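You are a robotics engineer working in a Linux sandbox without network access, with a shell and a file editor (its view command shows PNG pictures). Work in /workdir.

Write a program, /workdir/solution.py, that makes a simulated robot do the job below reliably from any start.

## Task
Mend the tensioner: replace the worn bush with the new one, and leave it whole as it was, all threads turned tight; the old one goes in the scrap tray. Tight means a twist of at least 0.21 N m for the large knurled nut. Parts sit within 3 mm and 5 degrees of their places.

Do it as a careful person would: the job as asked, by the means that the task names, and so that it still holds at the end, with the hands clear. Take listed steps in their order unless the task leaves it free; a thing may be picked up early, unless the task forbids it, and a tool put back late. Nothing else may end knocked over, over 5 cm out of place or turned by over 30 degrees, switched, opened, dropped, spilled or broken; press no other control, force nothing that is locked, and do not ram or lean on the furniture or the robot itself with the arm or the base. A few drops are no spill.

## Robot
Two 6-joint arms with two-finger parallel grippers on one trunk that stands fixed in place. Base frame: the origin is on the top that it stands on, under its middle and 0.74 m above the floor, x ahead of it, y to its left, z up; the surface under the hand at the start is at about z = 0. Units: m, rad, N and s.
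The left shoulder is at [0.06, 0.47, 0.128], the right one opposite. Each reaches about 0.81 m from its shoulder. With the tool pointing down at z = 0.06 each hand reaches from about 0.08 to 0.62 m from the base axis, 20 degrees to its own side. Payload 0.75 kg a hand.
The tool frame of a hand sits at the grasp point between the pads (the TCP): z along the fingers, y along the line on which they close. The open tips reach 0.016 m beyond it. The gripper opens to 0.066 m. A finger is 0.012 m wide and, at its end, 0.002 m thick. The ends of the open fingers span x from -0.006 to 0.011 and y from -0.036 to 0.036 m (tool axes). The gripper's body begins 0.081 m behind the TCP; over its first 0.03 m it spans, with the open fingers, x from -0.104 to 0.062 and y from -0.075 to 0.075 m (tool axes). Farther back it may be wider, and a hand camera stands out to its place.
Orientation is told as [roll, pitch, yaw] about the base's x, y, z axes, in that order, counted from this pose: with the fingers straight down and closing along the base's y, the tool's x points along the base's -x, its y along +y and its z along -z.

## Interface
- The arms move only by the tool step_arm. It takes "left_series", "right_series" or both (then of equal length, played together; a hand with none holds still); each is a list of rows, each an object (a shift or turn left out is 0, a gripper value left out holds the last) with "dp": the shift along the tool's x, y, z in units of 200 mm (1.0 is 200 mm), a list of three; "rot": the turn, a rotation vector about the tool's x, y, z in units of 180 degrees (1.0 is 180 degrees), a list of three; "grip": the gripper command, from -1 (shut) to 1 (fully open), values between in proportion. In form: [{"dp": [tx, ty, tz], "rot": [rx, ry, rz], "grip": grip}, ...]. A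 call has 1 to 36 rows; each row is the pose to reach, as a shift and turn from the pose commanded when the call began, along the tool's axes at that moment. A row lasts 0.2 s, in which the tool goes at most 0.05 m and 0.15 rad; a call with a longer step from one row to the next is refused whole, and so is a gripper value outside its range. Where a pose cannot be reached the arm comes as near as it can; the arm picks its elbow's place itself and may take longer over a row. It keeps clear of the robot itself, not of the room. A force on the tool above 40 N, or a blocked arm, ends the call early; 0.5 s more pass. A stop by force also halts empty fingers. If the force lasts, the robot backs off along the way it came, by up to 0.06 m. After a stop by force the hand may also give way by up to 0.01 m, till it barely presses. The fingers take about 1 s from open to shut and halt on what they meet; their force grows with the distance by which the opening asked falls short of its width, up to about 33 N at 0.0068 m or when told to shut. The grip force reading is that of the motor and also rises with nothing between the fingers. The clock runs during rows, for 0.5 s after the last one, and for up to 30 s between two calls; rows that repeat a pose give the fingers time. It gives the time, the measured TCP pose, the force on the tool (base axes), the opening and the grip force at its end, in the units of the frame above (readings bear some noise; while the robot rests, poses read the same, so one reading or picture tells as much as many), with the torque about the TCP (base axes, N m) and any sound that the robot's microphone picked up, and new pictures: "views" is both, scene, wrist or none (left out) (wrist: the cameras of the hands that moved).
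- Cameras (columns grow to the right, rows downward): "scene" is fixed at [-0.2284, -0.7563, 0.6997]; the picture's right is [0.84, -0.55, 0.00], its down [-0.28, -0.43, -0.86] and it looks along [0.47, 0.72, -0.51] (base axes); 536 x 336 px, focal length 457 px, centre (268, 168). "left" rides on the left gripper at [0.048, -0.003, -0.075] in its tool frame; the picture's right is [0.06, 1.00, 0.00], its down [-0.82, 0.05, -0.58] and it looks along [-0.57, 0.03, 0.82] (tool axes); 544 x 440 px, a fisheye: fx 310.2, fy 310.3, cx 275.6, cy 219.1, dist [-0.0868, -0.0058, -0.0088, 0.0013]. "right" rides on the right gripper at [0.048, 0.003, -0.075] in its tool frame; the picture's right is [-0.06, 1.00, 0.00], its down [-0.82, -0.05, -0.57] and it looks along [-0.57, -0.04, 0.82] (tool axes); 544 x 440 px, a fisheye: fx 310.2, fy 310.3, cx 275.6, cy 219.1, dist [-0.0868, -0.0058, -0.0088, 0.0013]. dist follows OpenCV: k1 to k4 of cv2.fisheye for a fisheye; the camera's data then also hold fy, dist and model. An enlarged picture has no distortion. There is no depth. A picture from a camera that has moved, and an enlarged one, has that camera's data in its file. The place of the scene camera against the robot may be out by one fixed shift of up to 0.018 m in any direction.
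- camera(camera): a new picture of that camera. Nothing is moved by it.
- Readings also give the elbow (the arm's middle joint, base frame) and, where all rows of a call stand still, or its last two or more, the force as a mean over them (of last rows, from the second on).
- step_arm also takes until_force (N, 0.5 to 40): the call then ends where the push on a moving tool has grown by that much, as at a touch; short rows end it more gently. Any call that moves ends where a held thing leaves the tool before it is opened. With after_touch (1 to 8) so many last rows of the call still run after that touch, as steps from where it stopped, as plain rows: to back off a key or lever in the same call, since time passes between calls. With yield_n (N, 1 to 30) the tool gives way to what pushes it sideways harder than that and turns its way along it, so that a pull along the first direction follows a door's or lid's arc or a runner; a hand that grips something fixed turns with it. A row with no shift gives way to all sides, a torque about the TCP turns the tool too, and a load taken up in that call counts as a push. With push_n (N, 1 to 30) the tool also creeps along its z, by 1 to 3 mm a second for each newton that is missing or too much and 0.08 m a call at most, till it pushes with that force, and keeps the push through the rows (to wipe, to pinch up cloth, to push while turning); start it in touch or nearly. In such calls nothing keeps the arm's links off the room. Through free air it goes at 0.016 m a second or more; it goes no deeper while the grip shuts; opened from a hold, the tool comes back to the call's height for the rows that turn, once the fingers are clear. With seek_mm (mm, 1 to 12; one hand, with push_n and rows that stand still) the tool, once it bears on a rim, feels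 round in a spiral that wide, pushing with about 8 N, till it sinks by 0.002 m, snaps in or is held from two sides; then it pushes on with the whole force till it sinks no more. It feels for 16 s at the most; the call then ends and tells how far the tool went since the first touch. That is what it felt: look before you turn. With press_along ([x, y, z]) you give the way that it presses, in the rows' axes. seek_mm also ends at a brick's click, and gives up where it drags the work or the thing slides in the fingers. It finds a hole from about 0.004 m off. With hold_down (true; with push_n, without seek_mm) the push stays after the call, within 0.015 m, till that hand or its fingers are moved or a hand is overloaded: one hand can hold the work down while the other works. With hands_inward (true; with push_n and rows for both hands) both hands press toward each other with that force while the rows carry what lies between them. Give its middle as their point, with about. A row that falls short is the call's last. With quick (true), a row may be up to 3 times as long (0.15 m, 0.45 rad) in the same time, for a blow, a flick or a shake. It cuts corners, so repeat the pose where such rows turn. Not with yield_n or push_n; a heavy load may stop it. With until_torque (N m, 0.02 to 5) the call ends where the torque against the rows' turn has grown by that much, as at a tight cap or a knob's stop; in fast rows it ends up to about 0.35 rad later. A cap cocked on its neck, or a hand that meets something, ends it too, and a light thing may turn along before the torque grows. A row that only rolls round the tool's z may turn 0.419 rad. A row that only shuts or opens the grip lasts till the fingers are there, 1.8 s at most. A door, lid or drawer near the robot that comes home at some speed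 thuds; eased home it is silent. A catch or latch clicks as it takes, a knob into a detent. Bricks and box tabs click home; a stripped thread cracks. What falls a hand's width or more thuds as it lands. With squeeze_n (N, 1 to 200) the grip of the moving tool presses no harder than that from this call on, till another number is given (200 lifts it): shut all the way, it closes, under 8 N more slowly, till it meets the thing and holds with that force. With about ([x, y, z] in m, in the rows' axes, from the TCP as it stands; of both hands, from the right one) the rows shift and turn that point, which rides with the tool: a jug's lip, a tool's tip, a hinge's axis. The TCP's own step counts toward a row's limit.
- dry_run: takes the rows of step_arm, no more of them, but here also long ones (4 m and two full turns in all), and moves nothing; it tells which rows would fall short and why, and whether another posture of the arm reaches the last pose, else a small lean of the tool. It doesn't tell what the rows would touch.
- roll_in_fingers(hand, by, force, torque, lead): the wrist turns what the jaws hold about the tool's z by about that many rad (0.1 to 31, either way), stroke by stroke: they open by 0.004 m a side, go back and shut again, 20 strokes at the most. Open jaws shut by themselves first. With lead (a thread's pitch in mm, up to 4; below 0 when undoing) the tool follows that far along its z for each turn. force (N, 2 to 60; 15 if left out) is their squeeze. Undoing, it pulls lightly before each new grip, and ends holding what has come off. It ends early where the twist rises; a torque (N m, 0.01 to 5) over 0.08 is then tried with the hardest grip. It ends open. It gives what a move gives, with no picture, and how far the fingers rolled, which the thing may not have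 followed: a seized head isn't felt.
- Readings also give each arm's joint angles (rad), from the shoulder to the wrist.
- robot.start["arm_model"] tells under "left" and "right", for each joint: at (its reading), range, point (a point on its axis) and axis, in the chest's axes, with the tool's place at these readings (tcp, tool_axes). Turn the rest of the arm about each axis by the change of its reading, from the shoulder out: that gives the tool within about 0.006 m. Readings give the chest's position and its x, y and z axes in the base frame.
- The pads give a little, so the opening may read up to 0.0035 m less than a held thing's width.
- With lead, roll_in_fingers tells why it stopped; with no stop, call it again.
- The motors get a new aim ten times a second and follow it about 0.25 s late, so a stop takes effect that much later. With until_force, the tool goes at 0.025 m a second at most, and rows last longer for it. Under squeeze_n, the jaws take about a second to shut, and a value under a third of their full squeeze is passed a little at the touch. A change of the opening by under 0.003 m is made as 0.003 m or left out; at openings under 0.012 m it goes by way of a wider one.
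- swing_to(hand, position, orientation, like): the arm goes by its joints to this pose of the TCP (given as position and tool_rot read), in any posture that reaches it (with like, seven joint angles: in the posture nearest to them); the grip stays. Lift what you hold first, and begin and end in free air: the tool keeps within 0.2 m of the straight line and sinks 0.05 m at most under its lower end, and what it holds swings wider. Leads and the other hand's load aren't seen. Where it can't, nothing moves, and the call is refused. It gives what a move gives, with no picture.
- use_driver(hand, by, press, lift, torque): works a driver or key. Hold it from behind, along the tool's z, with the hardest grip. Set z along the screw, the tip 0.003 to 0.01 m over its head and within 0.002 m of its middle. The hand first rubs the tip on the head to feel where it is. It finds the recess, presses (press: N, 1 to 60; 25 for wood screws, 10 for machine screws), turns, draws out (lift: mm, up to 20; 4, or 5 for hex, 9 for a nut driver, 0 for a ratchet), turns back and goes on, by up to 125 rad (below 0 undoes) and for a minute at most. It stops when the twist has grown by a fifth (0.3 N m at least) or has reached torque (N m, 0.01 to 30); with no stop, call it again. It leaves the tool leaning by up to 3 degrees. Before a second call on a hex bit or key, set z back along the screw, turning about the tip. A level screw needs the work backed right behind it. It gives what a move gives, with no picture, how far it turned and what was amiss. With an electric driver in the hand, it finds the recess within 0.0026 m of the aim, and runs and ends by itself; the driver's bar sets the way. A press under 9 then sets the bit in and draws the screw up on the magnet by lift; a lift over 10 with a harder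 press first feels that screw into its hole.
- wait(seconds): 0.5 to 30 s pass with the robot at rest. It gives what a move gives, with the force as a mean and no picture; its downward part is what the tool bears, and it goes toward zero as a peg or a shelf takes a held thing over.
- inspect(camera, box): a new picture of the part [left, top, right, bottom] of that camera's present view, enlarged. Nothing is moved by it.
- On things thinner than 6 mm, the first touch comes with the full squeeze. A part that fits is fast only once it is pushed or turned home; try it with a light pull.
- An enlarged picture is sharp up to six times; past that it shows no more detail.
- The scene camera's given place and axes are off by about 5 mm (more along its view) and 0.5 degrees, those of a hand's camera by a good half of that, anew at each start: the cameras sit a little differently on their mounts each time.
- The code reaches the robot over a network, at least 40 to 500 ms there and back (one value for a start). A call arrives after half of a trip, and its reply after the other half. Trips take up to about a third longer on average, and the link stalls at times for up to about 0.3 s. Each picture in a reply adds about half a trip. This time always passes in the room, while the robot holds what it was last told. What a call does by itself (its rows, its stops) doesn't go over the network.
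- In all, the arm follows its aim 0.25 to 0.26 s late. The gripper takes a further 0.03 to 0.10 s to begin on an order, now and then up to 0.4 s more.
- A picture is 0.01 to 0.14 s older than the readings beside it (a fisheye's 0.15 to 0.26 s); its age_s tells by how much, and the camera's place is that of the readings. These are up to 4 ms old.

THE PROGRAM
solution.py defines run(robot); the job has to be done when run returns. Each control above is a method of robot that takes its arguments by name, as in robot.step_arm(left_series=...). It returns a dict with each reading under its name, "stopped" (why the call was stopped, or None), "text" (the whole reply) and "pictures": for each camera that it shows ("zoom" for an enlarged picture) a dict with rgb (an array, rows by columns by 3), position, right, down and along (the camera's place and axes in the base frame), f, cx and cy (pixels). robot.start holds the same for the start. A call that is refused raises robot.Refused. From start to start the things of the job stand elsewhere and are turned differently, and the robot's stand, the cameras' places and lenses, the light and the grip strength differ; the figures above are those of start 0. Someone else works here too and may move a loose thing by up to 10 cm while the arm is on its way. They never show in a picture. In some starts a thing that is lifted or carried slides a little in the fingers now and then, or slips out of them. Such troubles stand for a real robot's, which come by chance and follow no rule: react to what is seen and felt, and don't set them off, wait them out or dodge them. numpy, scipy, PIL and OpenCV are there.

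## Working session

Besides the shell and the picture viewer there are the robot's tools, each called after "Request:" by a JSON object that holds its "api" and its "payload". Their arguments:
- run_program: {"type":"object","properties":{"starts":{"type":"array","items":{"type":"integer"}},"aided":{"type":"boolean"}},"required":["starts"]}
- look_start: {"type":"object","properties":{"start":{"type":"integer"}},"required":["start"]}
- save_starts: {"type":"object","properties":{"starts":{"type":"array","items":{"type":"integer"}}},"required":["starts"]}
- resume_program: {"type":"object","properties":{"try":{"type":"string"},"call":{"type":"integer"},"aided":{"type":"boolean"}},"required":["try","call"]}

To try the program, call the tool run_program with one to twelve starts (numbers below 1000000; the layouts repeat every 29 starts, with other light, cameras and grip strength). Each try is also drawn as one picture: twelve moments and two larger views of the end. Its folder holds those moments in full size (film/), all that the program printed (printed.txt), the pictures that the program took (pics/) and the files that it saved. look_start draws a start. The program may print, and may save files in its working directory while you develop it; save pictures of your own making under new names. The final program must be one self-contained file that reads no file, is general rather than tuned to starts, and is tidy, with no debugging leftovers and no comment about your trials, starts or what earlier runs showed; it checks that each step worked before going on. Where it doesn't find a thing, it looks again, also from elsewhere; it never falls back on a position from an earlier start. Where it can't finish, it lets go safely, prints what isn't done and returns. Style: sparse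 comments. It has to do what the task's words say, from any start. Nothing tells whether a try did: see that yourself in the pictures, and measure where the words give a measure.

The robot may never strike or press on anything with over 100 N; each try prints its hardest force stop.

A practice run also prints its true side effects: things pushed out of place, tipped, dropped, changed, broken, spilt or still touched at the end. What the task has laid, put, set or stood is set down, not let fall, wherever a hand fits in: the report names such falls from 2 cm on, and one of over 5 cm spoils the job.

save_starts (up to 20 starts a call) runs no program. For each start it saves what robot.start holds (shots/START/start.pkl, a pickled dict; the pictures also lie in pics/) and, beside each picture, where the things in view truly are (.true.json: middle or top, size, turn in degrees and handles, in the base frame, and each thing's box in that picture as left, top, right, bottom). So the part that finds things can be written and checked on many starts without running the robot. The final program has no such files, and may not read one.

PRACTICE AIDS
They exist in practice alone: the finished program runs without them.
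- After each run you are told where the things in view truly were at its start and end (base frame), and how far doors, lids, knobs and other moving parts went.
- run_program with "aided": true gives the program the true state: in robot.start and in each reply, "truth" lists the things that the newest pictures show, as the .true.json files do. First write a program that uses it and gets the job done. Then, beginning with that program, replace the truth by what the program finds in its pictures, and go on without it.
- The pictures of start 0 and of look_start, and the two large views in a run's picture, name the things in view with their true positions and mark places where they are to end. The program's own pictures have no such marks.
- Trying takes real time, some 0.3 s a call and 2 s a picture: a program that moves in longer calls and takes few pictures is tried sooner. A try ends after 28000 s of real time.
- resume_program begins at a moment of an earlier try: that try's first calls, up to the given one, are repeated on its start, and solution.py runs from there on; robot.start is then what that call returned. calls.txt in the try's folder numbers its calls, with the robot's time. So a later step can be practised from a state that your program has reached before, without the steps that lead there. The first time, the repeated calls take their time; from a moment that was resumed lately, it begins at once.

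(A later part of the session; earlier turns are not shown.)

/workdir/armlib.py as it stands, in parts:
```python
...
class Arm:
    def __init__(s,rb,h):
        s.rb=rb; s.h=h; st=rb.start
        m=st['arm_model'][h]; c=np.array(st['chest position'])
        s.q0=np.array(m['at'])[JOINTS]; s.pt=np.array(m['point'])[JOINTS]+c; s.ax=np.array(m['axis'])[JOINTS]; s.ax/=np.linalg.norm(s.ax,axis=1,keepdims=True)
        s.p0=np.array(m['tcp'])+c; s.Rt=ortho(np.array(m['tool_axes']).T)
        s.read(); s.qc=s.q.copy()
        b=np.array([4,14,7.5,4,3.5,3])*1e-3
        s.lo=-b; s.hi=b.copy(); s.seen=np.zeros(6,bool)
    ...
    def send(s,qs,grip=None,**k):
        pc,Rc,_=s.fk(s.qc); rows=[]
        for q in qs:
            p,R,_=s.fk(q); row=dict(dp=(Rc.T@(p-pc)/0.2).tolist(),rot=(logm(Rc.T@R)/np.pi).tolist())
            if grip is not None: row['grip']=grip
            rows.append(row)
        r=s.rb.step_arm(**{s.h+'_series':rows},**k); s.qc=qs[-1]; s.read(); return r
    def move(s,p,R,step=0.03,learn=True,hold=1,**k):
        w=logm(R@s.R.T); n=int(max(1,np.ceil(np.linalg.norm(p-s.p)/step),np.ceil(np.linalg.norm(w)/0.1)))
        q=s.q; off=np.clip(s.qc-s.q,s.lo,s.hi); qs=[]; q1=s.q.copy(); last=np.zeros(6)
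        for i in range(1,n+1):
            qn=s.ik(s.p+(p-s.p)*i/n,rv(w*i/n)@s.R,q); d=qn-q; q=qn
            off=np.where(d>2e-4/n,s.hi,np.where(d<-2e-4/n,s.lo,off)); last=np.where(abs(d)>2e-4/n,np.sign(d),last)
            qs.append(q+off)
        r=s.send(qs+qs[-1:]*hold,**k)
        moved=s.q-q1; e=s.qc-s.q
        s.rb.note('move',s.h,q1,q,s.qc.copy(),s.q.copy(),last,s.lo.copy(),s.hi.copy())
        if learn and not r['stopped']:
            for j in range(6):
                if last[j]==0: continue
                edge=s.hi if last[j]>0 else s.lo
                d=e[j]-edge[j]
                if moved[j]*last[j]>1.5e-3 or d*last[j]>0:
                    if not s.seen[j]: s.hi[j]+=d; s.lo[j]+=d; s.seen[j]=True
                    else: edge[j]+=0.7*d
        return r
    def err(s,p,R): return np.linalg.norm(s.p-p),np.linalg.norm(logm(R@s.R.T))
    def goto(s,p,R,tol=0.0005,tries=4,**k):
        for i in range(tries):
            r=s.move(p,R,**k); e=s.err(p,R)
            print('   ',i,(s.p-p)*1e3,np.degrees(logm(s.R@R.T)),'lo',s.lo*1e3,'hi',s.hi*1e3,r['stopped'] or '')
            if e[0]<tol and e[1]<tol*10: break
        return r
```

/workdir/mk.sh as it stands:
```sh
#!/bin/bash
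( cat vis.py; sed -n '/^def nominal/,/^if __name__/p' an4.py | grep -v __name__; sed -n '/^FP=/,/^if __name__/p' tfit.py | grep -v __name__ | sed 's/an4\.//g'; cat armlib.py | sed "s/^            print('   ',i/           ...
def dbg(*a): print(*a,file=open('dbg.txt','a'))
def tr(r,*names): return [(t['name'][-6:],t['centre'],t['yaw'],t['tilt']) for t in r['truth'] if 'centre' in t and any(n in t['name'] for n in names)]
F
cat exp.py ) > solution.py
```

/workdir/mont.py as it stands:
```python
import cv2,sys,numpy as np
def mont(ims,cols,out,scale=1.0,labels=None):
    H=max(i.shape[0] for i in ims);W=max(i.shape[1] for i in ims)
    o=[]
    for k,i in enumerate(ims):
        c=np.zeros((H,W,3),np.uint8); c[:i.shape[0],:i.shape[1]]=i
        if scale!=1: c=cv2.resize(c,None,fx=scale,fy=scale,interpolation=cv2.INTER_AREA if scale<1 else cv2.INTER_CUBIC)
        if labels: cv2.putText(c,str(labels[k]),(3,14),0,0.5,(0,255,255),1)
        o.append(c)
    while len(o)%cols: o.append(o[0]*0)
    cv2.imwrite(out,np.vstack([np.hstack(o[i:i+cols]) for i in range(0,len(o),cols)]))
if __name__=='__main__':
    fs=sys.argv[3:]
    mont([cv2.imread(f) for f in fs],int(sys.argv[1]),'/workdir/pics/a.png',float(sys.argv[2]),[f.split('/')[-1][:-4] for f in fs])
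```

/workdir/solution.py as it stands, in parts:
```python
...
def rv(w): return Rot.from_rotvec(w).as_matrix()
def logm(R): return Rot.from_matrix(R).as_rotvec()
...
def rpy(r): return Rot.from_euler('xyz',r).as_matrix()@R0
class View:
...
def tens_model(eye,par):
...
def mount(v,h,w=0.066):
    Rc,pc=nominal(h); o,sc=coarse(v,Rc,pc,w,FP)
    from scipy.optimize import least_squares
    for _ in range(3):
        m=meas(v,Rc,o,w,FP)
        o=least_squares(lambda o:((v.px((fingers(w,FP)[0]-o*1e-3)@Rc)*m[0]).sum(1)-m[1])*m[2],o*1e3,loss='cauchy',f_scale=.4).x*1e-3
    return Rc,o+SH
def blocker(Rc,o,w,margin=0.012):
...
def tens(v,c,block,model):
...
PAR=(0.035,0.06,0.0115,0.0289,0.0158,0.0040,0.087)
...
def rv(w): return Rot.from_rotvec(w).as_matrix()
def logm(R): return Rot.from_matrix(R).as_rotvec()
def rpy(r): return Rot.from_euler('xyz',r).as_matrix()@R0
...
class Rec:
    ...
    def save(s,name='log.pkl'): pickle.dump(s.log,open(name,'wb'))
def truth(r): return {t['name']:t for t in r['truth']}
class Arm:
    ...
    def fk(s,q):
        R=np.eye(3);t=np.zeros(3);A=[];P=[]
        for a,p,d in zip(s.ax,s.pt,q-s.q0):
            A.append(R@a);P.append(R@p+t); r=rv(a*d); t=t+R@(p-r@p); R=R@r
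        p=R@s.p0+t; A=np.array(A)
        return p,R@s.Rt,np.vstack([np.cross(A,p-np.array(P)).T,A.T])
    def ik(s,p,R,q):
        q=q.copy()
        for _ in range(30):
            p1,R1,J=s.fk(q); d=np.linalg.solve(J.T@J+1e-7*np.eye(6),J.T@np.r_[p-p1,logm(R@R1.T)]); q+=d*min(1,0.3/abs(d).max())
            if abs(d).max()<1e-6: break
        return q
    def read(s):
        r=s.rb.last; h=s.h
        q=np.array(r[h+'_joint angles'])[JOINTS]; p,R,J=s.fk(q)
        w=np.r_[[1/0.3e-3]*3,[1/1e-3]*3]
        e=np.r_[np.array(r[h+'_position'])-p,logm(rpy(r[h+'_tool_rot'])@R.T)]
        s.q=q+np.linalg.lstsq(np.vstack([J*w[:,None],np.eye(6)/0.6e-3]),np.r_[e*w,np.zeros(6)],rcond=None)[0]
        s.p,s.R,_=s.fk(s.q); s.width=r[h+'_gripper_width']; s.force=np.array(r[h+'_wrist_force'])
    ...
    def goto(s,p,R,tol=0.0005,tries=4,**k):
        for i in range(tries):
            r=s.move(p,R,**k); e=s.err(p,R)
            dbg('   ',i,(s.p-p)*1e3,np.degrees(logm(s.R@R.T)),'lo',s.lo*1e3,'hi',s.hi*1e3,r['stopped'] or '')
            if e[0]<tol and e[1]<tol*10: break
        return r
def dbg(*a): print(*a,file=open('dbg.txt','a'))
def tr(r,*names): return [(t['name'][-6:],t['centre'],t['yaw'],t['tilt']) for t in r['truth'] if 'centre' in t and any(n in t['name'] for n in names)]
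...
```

View /workdir/pics/a.png

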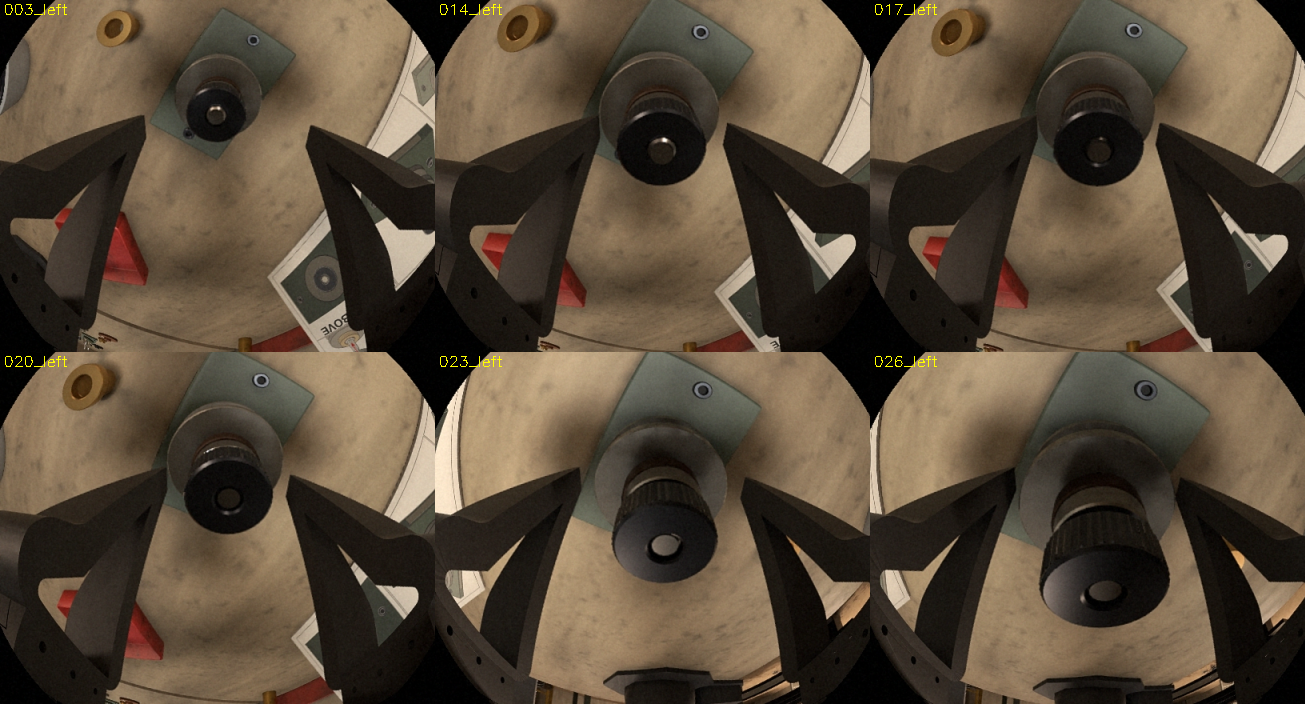

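View /workdir/runs/007_start14/film.png

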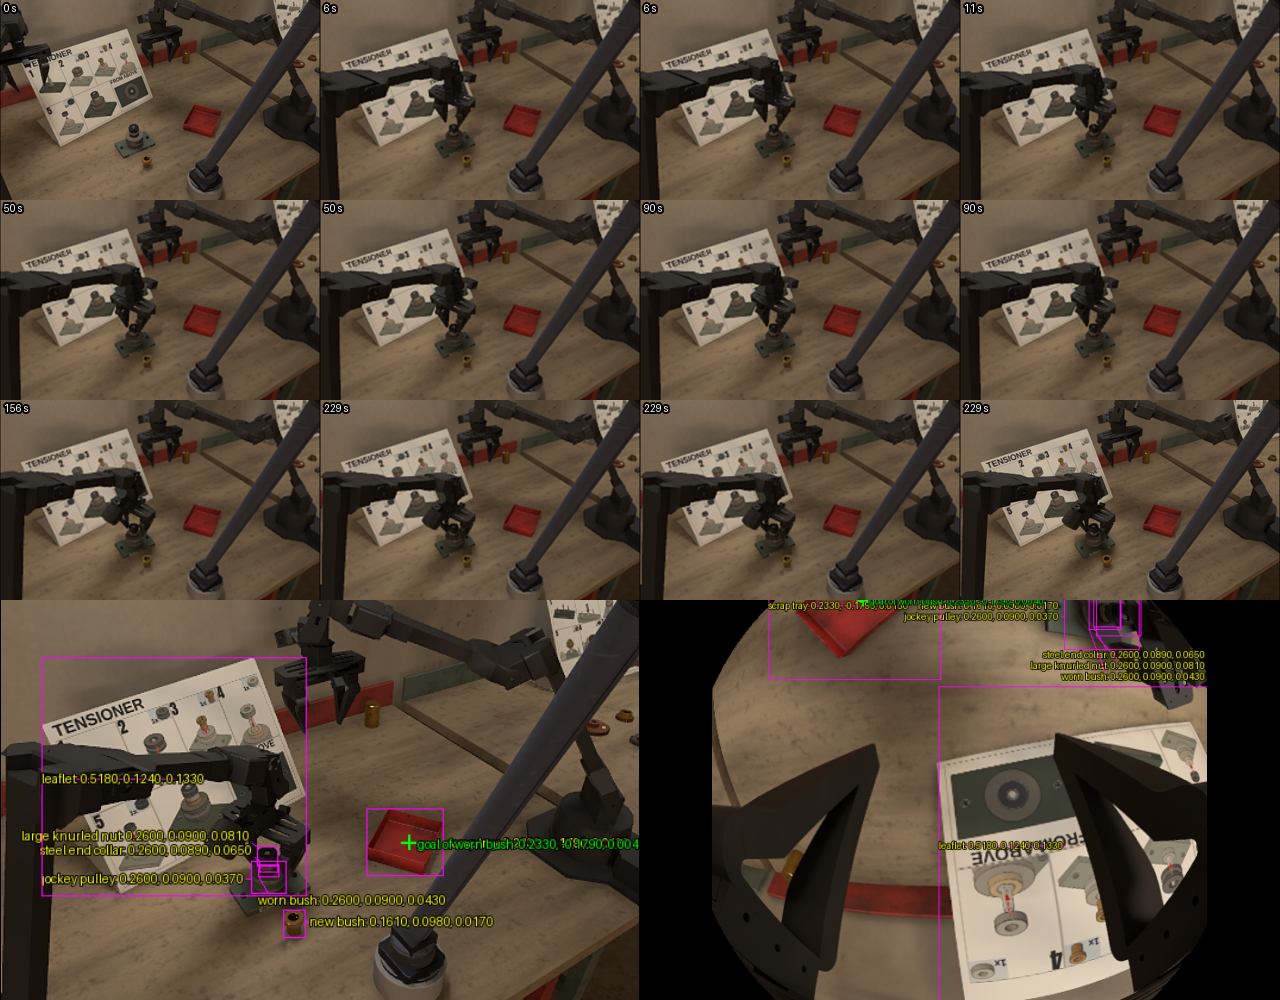

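```bash
cd /workdir
cat > explib.py <<'E'
def raw(A,rows,**k):
    # rows: list of (dp metres in tool axes, rotvec rad, grip)
    out=[]
    for d,w,g in rows:
        row=dict(dp=[float(x)/0.2 for x in d],rot=[float(x)/np.pi for x in w])
        if g is not None: row['grip']=g
        out.append(row)
    r=A.rb.step_arm(**{A.h+'_series':out},**k)
    pc,Rc,_=A.fk(A.qc); d,w,g=rows[-1]; q=A.qc.copy(); A.read(); q[5]=A.q[5]
    A.qc=A.ik(pc+Rc@np.array(d,float),Rc@rv(w),q); return r
Z=(0,0,0)
def grip(A,w,**k): return raw(A,[(Z,Z,max(-1,w/0.033-1))],**k)
def roll(A,a,step=0.4,**k):
    n=int(np.ceil(abs(a)/step)); return raw(A,[(Z,(0,0,a*i/n),None) for i in range(1,n+1)],**k)
def st(A,r): return 't %.0f p %s rot %s q6 %.2f w %.4f gf %s F %s T %s %s'%(r['time_s'],A.p*1e3,r[A.h+'_tool_rot'],A.q[5],A.width,r[A.h+'_grasp_force'],r[A.h+'_wrist_force'],r[A.h+'_torque'],(r['stopped'] or '')+r['text'].split('1.0]]')[-1].replace('\n',';'))
E
cat > exp1.py <<'E'
def run(robot):
  rb=Rec(robot)
  try:
    T=truth(robot.start)
    c=np.array(T['jockey pulley']['centre']); c[2]=0
    A=Arm(rb,'left'); Y=rpy([0,0,-1.1])
    A.goto(c+[0,0,0.13],Y,tries=2)
    v=View(rb.camera(camera='left')['pictures']['left']); M=mount(v,'left')
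    R,t,info,sc=tens(v,c,blocker(*M,0.066),lambda e:tens_model(e,PAR))
    Rt=R.T@M[0].T; pt=c-R.T@t-Rt@M[1]; dR=Rt@(v.R@M[0].T).T; dp=pt-A.p
    dbg('dp',dp*1e3,np.degrees(logm(dR)))
    def go(z,**k): return A.goto(c+[0,0,z]-dp,dR.T@Y,**k)
    go(0.11,grip=0.4,tries=1); go(0.088,step=0.005,tries=1)
    roll(A,2.7)
    for i in range(16):
        r=grip(A,0,squeeze_n=30); dbg(i,'shut',st(A,r))
        r=roll(A,-5.4); dbg(i,'roll',st(A,r))
        z=A.p[2]
        r=raw(A,[((0,0,-0.006*k),Z,None) for k in (1,2,3,3)]); dbg(i,'pull',st(A,r))
        p=rb.camera(camera='left'); dbg(tr(p,'nut'))
        if A.p[2]>z+0.006: break
        r=raw(A,[((0,0,0.0167*k/3),Z,None) for k in (1,2,3,3)])
        grip(A,0.044); r=roll(A,5.4); dbg(i,'back',st(A,r))
  finally: rb.save()
E
cat explib.py exp1.py > exp.py; ./mk.sh
```

```text
(no output)
```

Request:
{"api": "run_program", "payload": {"starts": [14], "aided": true}}

```text
start 14: the program ran to its end; ended at 85 s after 52 calls; force stops 0; side effects: jockey nut is still touched; picture: runs/008_start14/film.png
truly, at the start (base frame, m): jockey pulley middle [0.26, 0.09, 0.037], turned -90.0 degrees; new bush middle [0.161, 0.098, 0.017], turned 56.0 degrees; steel end collar middle [0.26, 0.09, 0.065], turned -90.0 degrees; large knurled nut middle [0.26, 0.09, 0.077], turned -90.0 degrees; worn bush middle [0.26, 0.09, 0.043], turned -90.0 degrees; scrap tray top [0.233, -0.179, 0.004], turned -55.0 degrees; scrap tray middle [0.233, -0.179, 0.015], turned -55.0 degrees; leaflet middle [0.518, 0.124, 0.133], turned -78.0 degrees; axle grease tin middle [0.65, 0.56, 0.035], turned -5.0 degrees
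truly, at the end (base frame, m): jockey pulley middle [0.26, 0.09, 0.037], turned -90.0 degrees; new bush middle [0.161, 0.098, 0.017], turned 56.0 degrees; steel end collar middle [0.26, 0.09, 0.065], turned -90.0 degrees; large knurled nut middle [0.259, 0.092, 0.094], turned -87.0 degrees; worn bush middle [0.26, 0.09, 0.043], turned -90.0 degrees; scrap tray top [0.233, -0.179, 0.004], turned -55.0 degrees; leaflet middle [0.518, 0.124, 0.133], turned -78.0 degrees; scrap tray middle [0.233, -0.179, 0.015], turned -55.0 degrees
```

```bash
cd /workdir; d=$(ls -d runs/* | tail -1); grep -v "^ " $d/dbg.txt | grep -v back | cut -c1-210; cat $d/calls.txt | tail -2; python3 mont.py 4 0.7 $(ls $d/pics/*.png | grep -v 000_ | tail -8)
```

```text
dp [3.045 5.124 1.63 ] [1.329 2.164 1.815]
0 shut t 10 p [257.263  84.825  82.756] rot [-0.005, 0.04, 2.457] q6 -2.71 w 0.0312 gf 33.3 F [1.0, 0.0, 4.0] T [0.16, -0.1, 0.04] 
0 roll t 14 p [257.411  84.474  84.272] rot [-0.037, 0.023, 1.564] q6 2.68 w 0.0312 gf 32.8 F [-1.1, 2.4, 4.1] T [-0.11, 0.14, 0.03] 
0 pull t 15 p [257.195  86.067  87.152] rot [-0.03, 0.005, 1.573] q6 2.69 w 0.0312 gf 33.4 F [1.7, -1.9, -18.1] T [-0.34, -0.11, 0.03] 
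[('ed nut', [0.26, 0.09, 0.078], -141.0, 0)]
1 shut t 22 p [257.434  84.854  83.075] rot [-0.006, 0.04, 2.454] q6 -2.71 w 0.0312 gf 32.5 F [0.0, 1.5, 3.1] T [-0.02, -0.11, 0.03] 
1 roll t 26 p [257.218  84.804  84.34 ] rot [-0.036, 0.021, 1.559] q6 2.68 w 0.0312 gf 33.0 F [-0.7, 2.7, 2.2] T [-0.11, 0.1, 0.02] 
1 pull t 27 p [257.092  86.842  88.18 ] rot [-0.03, 0.005, 1.568] q6 2.68 w 0.0312 gf 33.2 F [3.2, -1.4, -19.6] T [-0.35, -0.16, -0.03] 
[('ed nut', [0.26, 0.09, 0.079], 168.0, 0)]
2 shut t 34 p [256.388  85.408  82.592] rot [-0.01, 0.036, 2.452] q6 -2.71 w 0.0308 gf 32.8 F [1.2, -0.2, 1.1] T [0.07, 0.11, -0.02] 
2 roll t 37 p [257.415  85.833  84.039] rot [-0.035, 0.014, 1.564] q6 2.68 w 0.0308 gf 33.3 F [0.4, 0.7, 4.0] T [-0.11, 0.25, 0.02] 
2 pull t 38 p [257.105  87.485  87.928] rot [-0.028, 0.0, 1.569] q6 2.68 w 0.0312 gf 32.9 F [1.9, -1.8, -19.3] T [-0.21, -0.22, -0.05] 
[('ed nut', [0.26, 0.09, 0.081], 116.0, 0)]
3 shut t 45 p [256.249  85.775  85.676] rot [-0.007, 0.035, 2.456] q6 -2.71 w 0.0308 gf 32.9 F [-0.9, 2.3, 1.6] T [0.03, 0.06, -0.01] 
3 roll t 49 p [257.173  86.154  86.489] rot [-0.031, 0.014, 1.559] q6 2.67 w 0.0308 gf 33.1 F [-0.5, 1.5, 7.7] T [0.04, 0.1, -0.03] 
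3 pull t 50 p [257.073  87.267  89.805] rot [-0.028, 0.002, 1.566] q6 2.68 w 0.0308 gf 32.7 F [2.3, -1.1, -19.2] T [-0.3, -0.16, 0.04] 
[('ed nut', [0.26, 0.09, 0.082], 65.0, 0)]
4 shut t 57 p [256.69   85.272  86.815] rot [-0.007, 0.037, 2.454] q6 -2.71 w 0.0312 gf 33.3 F [-1.1, 1.5, 0.5] T [-0.19, -0.09, -0.03] 
4 roll t 60 p [257.364  85.33   87.809] rot [-0.035, 0.018, 1.557] q6 2.67 w 0.0312 gf 32.9 F [1.1, -1.4, 5.2] T [-0.01, -0.1, -0.11] 
4 pull t 62 p [257.307  86.949  91.073] rot [-0.028, 0.007, 1.572] q6 2.69 w 0.0312 gf 33.3 F [2.7, -3.3, -19.1] T [-0.28, -0.23, 0.01] 
[('ed nut', [0.26, 0.09, 0.083], 11.0, 0)]
5 shut t 69 p [256.687  85.244  88.427] rot [-0.005, 0.04, 2.457] q6 -2.71 w 0.0312 gf 33.0 F [-1.1, 1.7, 0.0] T [-0.17, -0.11, -0.02] 
5 roll t 72 p [257.396  85.212  89.299] rot [-0.035, 0.02, 1.562] q6 2.68 w 0.0312 gf 33.1 F [-3.2, 5.6, 2.7] T [-0.07, 0.01, -0.07] 
5 pull t 74 p [257.027  86.719  92.666] rot [-0.028, 0.002, 1.571] q6 2.68 w 0.0312 gf 32.9 F [2.6, -5.1, -16.4] T [-0.26, -0.05, -0.02] 
[('ed nut', [0.26, 0.09, 0.084], -37.0, 0)]
6 shut t 80 p [256.704  85.327  88.547] rot [-0.008, 0.036, 2.452] q6 -2.71 w 0.0308 gf 32.9 F [0.4, -0.8, 1.4] T [0.13, 0.16, 0.01] 
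6 roll t 84 p [257.526  85.457  89.796] rot [-0.033, 0.018, 1.567] q6 2.68 w 0.0304 gf 33.1 F [0.1, 0.6, 3.9] T [0.17, 0.16, 0.02] 
6 pull t 85 p [256.524  87.473  96.883] rot [-0.026, -0.002, 1.569] q6 2.68 w 0.0304 gf 33.5 F [0.3, -0.4, -4.2] T [-0.13, -0.12, 0.01] 
[('ed nut', [0.259, 0.092, 0.093], -87.0, 1)]
51 85.2 s step_arm
52 85.2 s camera
```

```bash
cd /workdir
cat > exp1.py <<'E'
def run(robot):
  rb=Rec(robot)
  try:
    A=Arm(rb,'left'); Y=rpy([0,0,-1.1]); c=np.array([0.26,0.09,0.14])
    r=rb.swing_to(hand='left',position=list(c),orientation=[0,0,-1.1]); A.read(); dbg(st(A,r))
    A.qc=A.ik(c,Y,A.q); dbg((A.qc-A.q)*1e3)
    mid=np.array([0,-12,-3.5,2,-5,0])*1e-3; b=np.array([3,12,6.5,2,2,2])*1e-3
    rng=np.random.default_rng(0)
    for mode in (0,1,2):
        for i in range(14):
            p=c+rng.uniform(-1,1,3)*(0.004 if i%2 else 0.012); q=A.ik(p,Y,A.q); d=np.sign(q-A.q); q1=A.q.copy()
            goal=q+mid+b*d
            if mode==0: qs=[goal]*2
            if mode==1: qs=[A.qc+(goal-A.qc)*f for f in (.25,.5,.72,.88,.96,1,1)]
            if mode==2:
                pre=A.q+mid+b*d*0.7; qs=[pre,pre]+[pre+(goal-pre)*f for f in (.3,.6,.85,1,1)]
            r=A.send(qs); dbg(mode,np.round((A.p-p)*1e3,1),np.round((q-q1)*1e3),np.round((A.q-q)*1e3,1))
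    for i in range(3):
        r=rb.wait(seconds=1); A.read(); dbg(st(A,r))
  finally: rb.save()
E
cat explib.py exp1.py > exp.py; ./mk.sh
```

```text
(no output)
```

Request:
{"api": "run_program", "payload": {"starts": [14]}}

```text
start 14: the program ran to its end; ended at 75 s after 46 calls; force stops 0; side effects: none; picture: runs/009_start14/film.png
truly, at the start (base frame, m): jockey pulley middle [0.26, 0.09, 0.037], turned -90.0 degrees; new bush middle [0.161, 0.098, 0.017], turned 56.0 degrees; steel end collar middle [0.26, 0.09, 0.065], turned -90.0 degrees; large knurled nut middle [0.26, 0.09, 0.077], turned -90.0 degrees; worn bush middle [0.26, 0.09, 0.043], turned -90.0 degrees; scrap tray top [0.233, -0.179, 0.004], turned -55.0 degrees; scrap tray middle [0.233, -0.179, 0.015], turned -55.0 degrees; leaflet middle [0.518, 0.124, 0.133], turned -78.0 degrees; axle grease tin middle [0.65, 0.56, 0.035], turned -5.0 degrees
truly, at the end (base frame, m): jockey pulley middle [0.26, 0.09, 0.037], turned -90.0 degrees; new bush middle [0.161, 0.098, 0.017], turned 56.0 degrees; steel end collar middle [0.26, 0.09, 0.065], turned -90.0 degrees; large knurled nut middle [0.26, 0.09, 0.077], turned -90.0 degrees; worn bush middle [0.26, 0.09, 0.043], turned -90.0 degrees; scrap tray top [0.233, -0.179, 0.004], turned -55.0 degrees; leaflet middle [0.518, 0.124, 0.133], turned -78.0 degrees; scrap tray middle [0.233, -0.179, 0.015], turned -55.0 degrees
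```

```bash
cd /workdir; d=$(ls -d runs/* | tail -1); cat $d/dbg.txt | cut -c1-210
```

```text
t 2 p [259.344  91.115 137.508] rot [0.002, 0.009, -1.096] q6 -0.01 w 0.0660 gf 0.1 F [0.0, 0.2, 3.2] T [0.12, 0.13, 0.0] 
[-1.047 -3.46  -3.456  1.977 -2.114 -5.503]
0 [-1.1  0.  -2.4] [ -2.  26.  -9.   2. -26.  -6.] [ 1.4  3.8  2.5  1.9 -0.5  3.2]
0 [-0.9  0.4 -3. ] [  5. -49.  15.  -2.  28.   3.] [ 0.5  1.3  8.3  1.9 -7.2  2.7]
0 [-0.4  1.2 -1.4] [-17.   1.  -5.  -2.   1. -19.] [-1.4 -1.2  6.6  2.1 -2.6  2.7]
0 [-0.9  0.9 -1.7] [ 3. 15. -9. -2. -8. -1.] [ 0.2  0.5  5.1  1.8 -0.7  0.5]
0 [ 0.1  0.2 -3.7] [   4.   42. -100.   -2.   53.    4.] [ -1.2   0.8  11.4   1.9 -13.5  -4.2]
0 [ 0.2  0.3 -4. ] [  9. -57.  89.  -2. -31.  12.] [-1.6  7.7  2.6  1.8 -1.9 -3.8]
0 [ 0.6  0.3 -3.7] [ 11.  12.   9.  -2. -29.  13.] [-2.4  5.6  4.6  2.  -6.3 -4.3]
0 [ 0.1 -0.7 -4.1] [ -5. -22. -24.  -2.  42.  -3.] [-0.3  9.7  0.   1.9 -2.7 -2.1]
0 [ 0.8 -0.6 -4.2] [ -7.   5. -58.  -2.  46.  -5.] [ -1.8   6.3   5.1   2.  -10.3  -5.6]
0 [ 0.5 -0.6 -4.2] [ -5. -11.  37.  -2. -28.  -1.] [ 0.5 10.3 -0.9 -2.  -2.4 -2. ]
0 [-0.7 -0.3 -3. ] [  3.  10.   5.   2. -22.   5.] [ 1.7  3.5  4.9 -0.1 -6.1  0.1]
0 [ 0.  -0.7 -2.8] [  1. -21.  -3.   0.  22.   2.] [-0.2  5.4  1.8  2.  -5.4 -0.6]
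0 [-0.5 -0.4 -3.4] [ -6. -43.  13.  -2.  29.  -5.] [ 2.5  3.4  6.7 -1.9 -8.8  1.3]
0 [-0.4 -0.1 -2.7] [  9.  29. -13.   2. -17.  10.] [-0.3  2.1  6.3  2.7 -8.   0.4]
1 [-0.   0.4 -3.1] [ -2.  17. -30.  -3.  13.  -3.] [ -1.6   0.9   9.4   2.9 -10.7  -2.4]
1 [ 0.4 -0.5 -3.4] [ -2.  -7. -12.  -3.  20.  -1.] [-0.2  6.9  1.3 -0.1 -4.4 -2.6]
1 [-0.2 -0.3 -3.8] [ 16. -61.  56.   0.   0.  19.] [-0.7  7.3  2.4  3.  -3.7 -0.6]
1 [-1.5  0.4 -2.3] [-11.  26. -15.  -3. -17. -11.] [ 1.3 -1.2  9.6  3.1 -7.7 -0.5]
1 [ 0.1 -0.4 -3.2] [ 15.  30. -60.  -3.  29.  16.] [ 0.2  5.5  2.6  0.  -5.1  4.4]
1 [ 0.3  1.1 -4.1] [-20. -13.  16.  -0.  -6. -24.] [-1.8  5.2  6.5  0.1 -3.9 -1.6]
1 [ 0.3 -0.5 -2.4] [ 17.   7.  -4.  -0. -11.  17.] [-1.   3.   3.8  2.  -8.3  0.5]
1 [ 0.5 -0.2 -2.1] [-11. -23. -12.  -2.  37. -12.] [-0.8  2.4  3.6 -0.1 -6.6 -2.9]
1 [-1.3  0.2 -3.4] [  4. -46.  76.   0. -29.   6.] [ 1.6  1.3 10.   1.8 -9.5  0.6]
1 [-1.2  0.1 -2.3] [  0.  28. -75.  -2.  45.   1.] [ 1.5  2.6  4.1  1.9 -1.8  3.9]
1 [-0.9 -0.1 -3.9] [-16. -26.  42.  -2. -20. -18.] [ 1.2  7.5  2.8  1.7 -1.6  0.7]
1 [ 0.  -0.1 -2.8] [  8.  20. -56.  -2.  27.   9.] [ -0.8   1.3   7.8   1.9 -10.5   0.5]
1 [-1.6 -0.3 -3. ] [-20.  21. -48.  -2.  28. -22.] [  2.7   0.1   9.9   1.8 -10.3   1.9]
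1 [-0.6  0.1 -4.2] [ 18. -18.  30.  -2. -11.  19.] [ 1.1  7.7  2.9  0.  -1.6  4.8]
2 [ 0.1  0.3 -4.3] [ -3. -28.  18.  -0.   2.  -7.] [-0.6  7.7  3.3 -0.  -2.6 -0.3]
2 [-0.4  0.1 -3.2] [ -1.  28. -45.   0.   8.  -2.] [-0.2  7.3 -0.1  1.9  1.7 -1. ]
2 [-0.9 -0.2 -3.4] [-30. -28.  76.  -2. -57. -29.] [ 1.3  7.1  1.5  1.8 -0.9  3.1]
2 [-0.   0.6 -3.3] [ 22.  -9. -51.  -2.  52.  20.] [ -1.4   1.1   9.7   1.8 -10.1   0.6]
2 [-0.1  0.4 -3.6] [ 17. -44.  33.  -2.  11.  15.] [-1.   7.2  2.1  1.8 -0.1  0.4]
2 [ 0.9 -0.1 -2.8] [ -9.  51. -47.  -2. -13. -11.] [-0.8  5.   2.3 -2.1 -5.4  0.4]
2 [-0.3 -0.  -4. ] [-20. -25.  38.   2. -16. -22.] [-0.4 10.1 -1.1  2.2  2.2 -1.4]
2 [-0.  -0.4 -3.5] [ 27.   3. -49.  -2.  35.  28.] [-0.4  7.5  0.8  1.9 -2.1  0.8]
2 [ 0.3  0.4 -3.2] [ 18. -42.  51.  -2. -16.  16.] [-1.9  6.5  1.7  2.  -0.7  0.2]
2 [-2.  -0.2 -3.6] [ -9.  20. -18.  -2. -10. -11.] [ 3.6  6.4  3.2  1.8 -0.2  5.5]
2 [-0.6 -0.  -3.9] [-22.   4. -66.  -2.  53. -24.] [-0.1  4.9  6.1  3.  -5.9 -0.5]
2 [-0.1  0.8 -4. ] [ 17. -18.  60.  -3. -47.  18.] [-1.5  5.3  6.1  1.9 -4.2  0.2]
2 [-0.6 -0.  -1.4] [  7.  -3. -60.  -2.  55.   5.] [ 0.4  1.3  3.1  1.9 -2.4  4.8]
2 [-0.2 -0.2 -3.9] [ -9.  15.  19.  -2. -35. -13.] [-0.1  8.1  1.3  1.6 -1.7  1.2]
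t 72 p [260.375  87.877 133.586] rot [-0.001, 0.009, -1.098] q6 -0.01 w 0.0660 gf 0.1 F [0.1, 0.4, 3.6] T [0.15, 0.1, 0.0] 
t 73 p [260.336  87.946 133.007] rot [-0.001, 0.009, -1.098] q6 -0.01 w 0.0660 gf 0.0 F [-0.9, -0.1, 3.5] T [0.15, 0.09, 0.02] 
t 75 p [260.34   87.981 132.879] rot [-0.001, 0.009, -1.098] q6 -0.01 w 0.0660 gf 0.1 F [0.5, 0.8, 2.3] T [0.13, 0.1, 0.04] 
```

```bash
cd /workdir
python3 - <<'E'
s=open('armlib.py').read()
a=s.index("        if learn and not r['stopped']:"); b=s.index("        return r\n    def err")
s=s[:a]+"""        if learn and not r['stopped']:
            d=(q-s.q)*(0.5 if s.seen.all() else 1)*(last!=0); s.seen[:]=True; s.lo+=d; s.hi+=d
"""+s[b:]
s=s.replace("b=np.array([4,14,7.5,4,3.5,3])*1e-3","b=np.array([3,12,6,2,2,2])*1e-3")
s=s.replace("e=s.err(p,R)\n            print('   ',i,(s.p-p)*1e3,np.degrees(logm(s.R@R.T)),'lo',s.lo*1e3,'hi',s.hi*1e3,r['stopped'] or '')\n            if e[0]<tol and e[1]<tol*10: break","e=s.err(p,R)\n            print('   ',i,(s.p-p)*1e3,np.degrees(logm(s.R@R.T)),r['stopped'] or '')\n            if np.linalg.norm((s.p-p)*[1,1,.6])<tol and e[1]<0.012: break").replace('tol=0.0005','tol=0.0008')
open('armlib.py','w').write(s)
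E
cat >> explib.py <<'E'
def resume(robot,s):
    st0=pickle.load(open('/workdir/shots/%d/start.pkl'%s,'rb')); rb=Rec(robot); rb.start=dict(st0,**robot.start); rb.log[0]=('start',{},rb.start); return rb
def shots(rb,h='left',box=(170,30,370,230),scene=None):
    r=rb.camera(camera=h); rb.inspect(camera=h,box=list(box))
    if scene: rb.inspect(camera='scene',box=scene)
    return r
E
cat > exp1.py <<'E'
def run(robot):
  rb=resume(robot,14)
  try:
    c=np.array([0.26,0.09,0]); A=Arm(rb,'left'); Y=rpy([0,0,-1.1])
    dp=np.array([2.5,5.3,2.2])*1e-3; dR=rv(np.radians([1.25,1.6,1.7]))
    def go(p,yaw=-1.1,**k): return A.goto(np.array(p)-dp,dR.T@rpy([0,0,yaw]),**k)
    raw(A,[((0,0,-0.015),Z,None),((0,0,-0.03),Z,None)]); roll(A,A.q[5]); A.qc=A.q.copy()
    sc=[205,205,255,260]
    go(c+[0,0,0.135]); r=shots(rb,scene=sc); dbg(tr(r,'nut'))
    go(c+[0,0,0.115]); r=shots(rb); dbg(tr(r,'nut'))
    def put(spot,z,name):
        go(spot+[0,0,0.125],tries=1); go(spot+[0,0,z+0.012],tries=2); r=shots(rb); dbg('held',tr(r,name),A.p+dp)
        for i in range(8):
            z0=A.p[2]; r=raw(A,[((0,0,0.003),Z,None)]*2); dbg(st(A,r))
        r=rb.camera(camera='left'); dbg('down',tr(r,name))
        r=grip(A,0.048); dbg(st(A,r)); A.seen[:]=True
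        go(spot+[0,0,0.06],tries=1); r=shots(rb); dbg('put',tr(r,name)); go(spot+[0,0,0.125],tries=1)
    def take(z,name):
        go(c+[0,0,0.115]); r=shots(rb,scene=sc); go(c+[0,0,z],step=0.01,tries=2); shots(rb)
        r=grip(A,0,squeeze_n=30); dbg(st(A,r))
        for dz in (0.005,0.015,0.03,0.055):
            r=A.move(c+[0,0,z+dz]-dp,dR.T@Y,step=0.005,learn=False); dbg(st(A,r))
        r=shots(rb,scene=sc); dbg('up',tr(r,name,'pulley'))
    put(c+[0.02,0.13,0],0.018,'nut')
    take(0.0775,'collar'); put(c+[-0.06,0.15,0],0.0175,'collar')
    take(0.0675,'worn'); put(c+[-0.02,-0.1,0],0.0415,'worn')
    go(c+[0,0,0.115]); r=shots(rb,scene=sc)
  finally: rb.save()
E
cat explib.py exp1.py > exp.py; ./mk.sh
```

```text
(no output)
```

Request:
{"api": "resume_program", "payload": {"try": "runs/008_start14", "call": 51, "aided": true}}

```text
start 14: the program ran to its end; ended at 178 s after 114 calls; force stops 0; side effects: none; picture: runs/010_start14/film.png
truly, at the start (base frame, m): jockey pulley middle [0.26, 0.09, 0.037], turned -90.0 degrees; new bush middle [0.161, 0.098, 0.017], turned 56.0 degrees; steel end collar middle [0.26, 0.09, 0.065], turned -90.0 degrees; large knurled nut middle [0.26, 0.09, 0.077], turned -90.0 degrees; worn bush middle [0.26, 0.09, 0.043], turned -90.0 degrees; scrap tray top [0.233, -0.179, 0.004], turned -55.0 degrees; scrap tray middle [0.233, -0.179, 0.015], turned -55.0 degrees; leaflet middle [0.518, 0.124, 0.133], turned -78.0 degrees; axle grease tin middle [0.65, 0.56, 0.035], turned -5.0 degrees
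truly, at the end (base frame, m): jockey pulley middle [0.201, 0.02, 0.019], turned -82.0 degrees; new bush middle [0.161, 0.098, 0.017], turned 56.0 degrees; steel end collar middle [0.203, 0.232, 0.005], turned -90.0 degrees; large knurled nut middle [0.278, 0.216, 0.007], turned 119.0 degrees; worn bush middle [0.2, 0.02, 0.027], turned -81.0 degrees; scrap tray top [0.233, -0.179, 0.004], turned -55.0 degrees; leaflet middle [0.518, 0.124, 0.133], turned -78.0 degrees; scrap tray middle [0.233, -0.179, 0.015], turned -55.0 degrees
```

```bash
cd /workdir; d=$(ls -d runs/* | tail -1); echo $d; grep -v "^ " $d/dbg.txt | cut -c1-180; python3 mont.py 6 0.55 $(ls $d/pics/*zoom.png)
```

```text
runs/010_start14
[('ed nut', [0.26, 0.092, 0.13], 118.0, 1)]
[('ed nut', [0.26, 0.092, 0.108], 118.0, 1)]
held [('ed nut', [0.277, 0.218, 0.022], 118.0, 1)] [0.279 0.219 0.03 ]
t 100 p [276.618 213.224  27.506] rot [0.016, -0.039, -1.127] q6 -0.25 w 0.0304 gf 33.0 F [2.8, -2.3, -1.4] T [0.11, 0.14, 0.08] 
t 101 p [277.803 211.804  27.383] rot [0.017, -0.047, -1.127] q6 -0.25 w 0.0304 gf 33.2 F [2.6, -1.1, 0.6] T [0.09, 0.11, 0.01] 
t 102 p [277.561 212.139  25.979] rot [0.02, -0.052, -1.128] q6 -0.25 w 0.0304 gf 33.0 F [0.9, -0.1, 3.5] T [0.1, 0.16, 0.01] 
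t 103 p [277.714 211.822  24.065] rot [0.019, -0.051, -1.128] q6 -0.25 w 0.0304 gf 32.9 F [0.1, 0.1, 2.5] T [0.1, 0.2, 0.03] 
t 104 p [277.441 212.208  20.333] rot [0.019, -0.053, -1.128] q6 -0.25 w 0.0304 gf 31.9 F [0.8, -1.1, 3.2] T [0.14, 0.12, 0.03] 
t 105 p [277.744 211.845  17.312] rot [0.019, -0.051, -1.128] q6 -0.25 w 0.0304 gf 33.9 F [0.6, -0.4, 3.6] T [0.13, 0.15, 0.03] 
t 106 p [277.979 211.497  15.579] rot [0.019, -0.051, -1.128] q6 -0.25 w 0.0304 gf 32.8 F [-2.4, 1.8, 9.3] T [0.21, 0.05, 0.07] 
t 107 p [278.01  211.492  15.587] rot [0.019, -0.051, -1.124] q6 -0.24 w 0.0304 gf 33.0 F [-4.3, 5.9, 17.2] T [0.41, 0.06, 0.14] 
down [('ed nut', [0.279, 0.216, 0.01], 118.0, 1)]
t 108 p [271.124 208.292  15.26 ] rot [0.014, -0.043, -1.12] q6 -0.22 w 0.0464 gf 0.1 F [-10.2, 4.0, 22.5] T [0.72, -0.13, 0.26] 
put [('ed nut', [0.278, 0.216, 0.007], 119.0, 0)]
t 118 p [257.379  84.179  76.173] rot [0.016, -0.037, -1.122] q6 -0.01 w 0.0288 gf 33.9 F [-1.2, 1.4, 5.2] T [0.15, 0.0, 0.01] 
t 119 p [258.145  84.518  80.084] rot [0.016, -0.028, -1.127] q6 -0.02 w 0.0288 gf 32.6 F [1.7, -4.2, -3.8] T [0.1, -0.03, -0.03] 
t 120 p [258.176  84.05   88.53 ] rot [0.014, -0.029, -1.127] q6 -0.02 w 0.0288 gf 32.8 F [1.1, -2.1, -5.9] T [-0.13, -0.18, -0.03] 
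t 122 p [257.771  84.091 104.368] rot [0.014, -0.03, -1.131] q6 -0.02 w 0.0288 gf 32.5 F [0.5, -2.1, -5.1] T [-0.14, -0.14, -0.05] 
t 124 p [257.904  84.664 128.73 ] rot [0.016, -0.026, -1.129] q6 -0.02 w 0.0288 gf 32.7 F [1.1, -1.4, -4.6] T [-0.24, -0.03, -0.01] 
up [('pulley', [0.26, 0.09, 0.037], -90.0, 0), ('collar', [0.26, 0.091, 0.118], -90.0, 1)]
held [('collar', [0.201, 0.239, 0.017], -90.0, 0)] [0.201 0.24  0.031]
t 130 p [199.565 232.595  29.055] rot [0.017, -0.047, -1.128] q6 -0.07 w 0.0288 gf 32.9 F [-0.2, -0.9, -0.2] T [0.12, 0.14, 0.04] 
t 131 p [200.734 230.466  29.133] rot [0.017, -0.059, -1.129] q6 -0.07 w 0.0288 gf 32.9 F [0.4, 0.1, 1.6] T [0.14, 0.14, -0.01] 
t 132 p [201.46  229.331  27.255] rot [0.019, -0.063, -1.127] q6 -0.07 w 0.0288 gf 32.8 F [-0.1, -0.2, 2.1] T [0.13, 0.14, 0.05] 
t 133 p [201.218 228.901  25.219] rot [0.019, -0.063, -1.127] q6 -0.06 w 0.0288 gf 33.1 F [0.3, 0.5, 2.9] T [0.14, 0.13, 0.03] 
t 134 p [201.278 228.321  22.326] rot [0.019, -0.063, -1.127] q6 -0.06 w 0.0288 gf 32.8 F [0.4, 0.0, 3.4] T [0.15, 0.13, 0.02] 
t 135 p [201.049 228.439  18.999] rot [0.019, -0.061, -1.127] q6 -0.06 w 0.0288 gf 33.4 F [0.4, 0.1, 3.1] T [0.18, 0.11, 0.07] 
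t 136 p [201.037 228.267  17.571] rot [0.02, -0.065, -1.128] q6 -0.06 w 0.0288 gf 33.3 F [-1.1, 0.4, 11.7] T [0.3, 0.09, 0.1] 
t 137 p [201.02  228.243  17.07 ] rot [0.02, -0.066, -1.128] q6 -0.06 w 0.0288 gf 32.8 F [-1.6, 4.1, 20.5] T [0.28, 0.25, 0.06] 
down [('collar', [0.203, 0.232, 0.005], -90.0, 0)]
t 138 p [206.7   230.972  15.549] rot [0.026, -0.066, -1.129] q6 -0.07 w 0.0464 gf 0.1 F [3.4, 5.7, 12.8] T [0.13, 0.38, -0.01] 
put [('collar', [0.203, 0.232, 0.005], -90.0, 0)]
t 150 p [256.91   85.682  64.62 ] rot [0.012, -0.029, -1.127] q6 -0.02 w 0.0308 gf 32.9 F [3.4, -6.1, -0.5] T [-0.15, -0.07, -0.02] 
t 151 p [257.323  85.464  67.876] rot [0.015, -0.024, -1.133] q6 -0.02 w 0.0308 gf 32.8 F [2.8, -4.8, -5.9] T [0.16, 0.12, 0.06] 
t 152 p [256.86   85.416  74.329] rot [0.016, -0.025, -1.131] q6 -0.02 w 0.0308 gf 32.6 F [1.6, -2.9, -9.6] T [-0.27, -0.06, 0.01] 
t 154 p [257.535  84.938  90.047] rot [0.016, -0.019, -1.133] q6 -0.02 w 0.0308 gf 33.3 F [4.4, -8.8, -6.2] T [0.28, 0.02, -0.02] 
t 156 p [257.237  85.553 113.895] rot [0.014, -0.019, -1.129] q6 -0.02 w 0.0308 gf 33.4 F [1.3, -3.0, -10.3] T [-0.17, -0.11, 0.02] 
up [('pulley', [0.26, 0.091, 0.087], -90.0, 0), ('n bush', [0.26, 0.091, 0.092], -90.0, 0)]
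held [('n bush', [0.238, -0.001, 0.035], -99.0, 48)] [ 0.242 -0.011  0.057]
t 162 p [240.024 -16.654  55.096] rot [0.017, -0.044, -1.127] q6 0.10 w 0.0308 gf 33.3 F [0.4, 1.7, 11.2] T [0.24, 0.13, -0.02] 
t 163 p [240.385 -17.512  55.002] rot [0.017, -0.049, -1.128] q6 0.10 w 0.0308 gf 33.0 F [0.2, 0.6, 14.4] T [0.38, 0.17, 0.0] 
t 164 p [241.178 -18.842  54.401] rot [0.018, -0.057, -1.127] q6 0.10 w 0.0308 gf 33.1 F [0.1, 1.0, 15.3] T [0.37, 0.17, 0.01] 
t 164 p [242.159 -20.201  54.165] rot [0.018, -0.065, -1.128] q6 0.10 w 0.0308 gf 33.1 F [0.1, 0.5, 17.9] T [0.38, 0.14, 0.04] 
t 166 p [242.875 -21.705  53.781] rot [0.018, -0.073, -1.128] q6 0.10 w 0.0308 gf 32.7 F [3.3, -5.2, 18.8] T [0.37, 0.15, 0.0] 
t 166 p [243.572 -23.258  53.334] rot [0.016, -0.082, -1.127] q6 0.10 w 0.0308 gf 33.2 F [2.4, -4.4, 20.6] T [0.34, 0.13, -0.02] 
t 167 p [243.978 -24.343  52.833] rot [0.016, -0.089, -1.127] q6 0.11 w 0.0308 gf 33.2 F [3.6, -6.5, 21.9] T [0.31, 0.09, -0.03] 
t 168 p [244.637 -25.512  52.259] rot [0.016, -0.096, -1.127] q6 0.10 w 0.0308 gf 33.1 F [3.3, -6.3, 21.5] T [0.3, 0.1, -0.01] 
down [('n bush', [0.242, -0.009, 0.035], -108.0, 62)]
t 171 p [244.623 -25.915  52.326] rot [0.014, -0.098, -1.13] q6 0.10 w 0.0480 gf 0.1 F [0.3, -1.4, 1.2] T [0.1, -0.07, -0.02] 
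put [('n bush', [0.2, 0.02, 0.027], -81.0, 14)]
```

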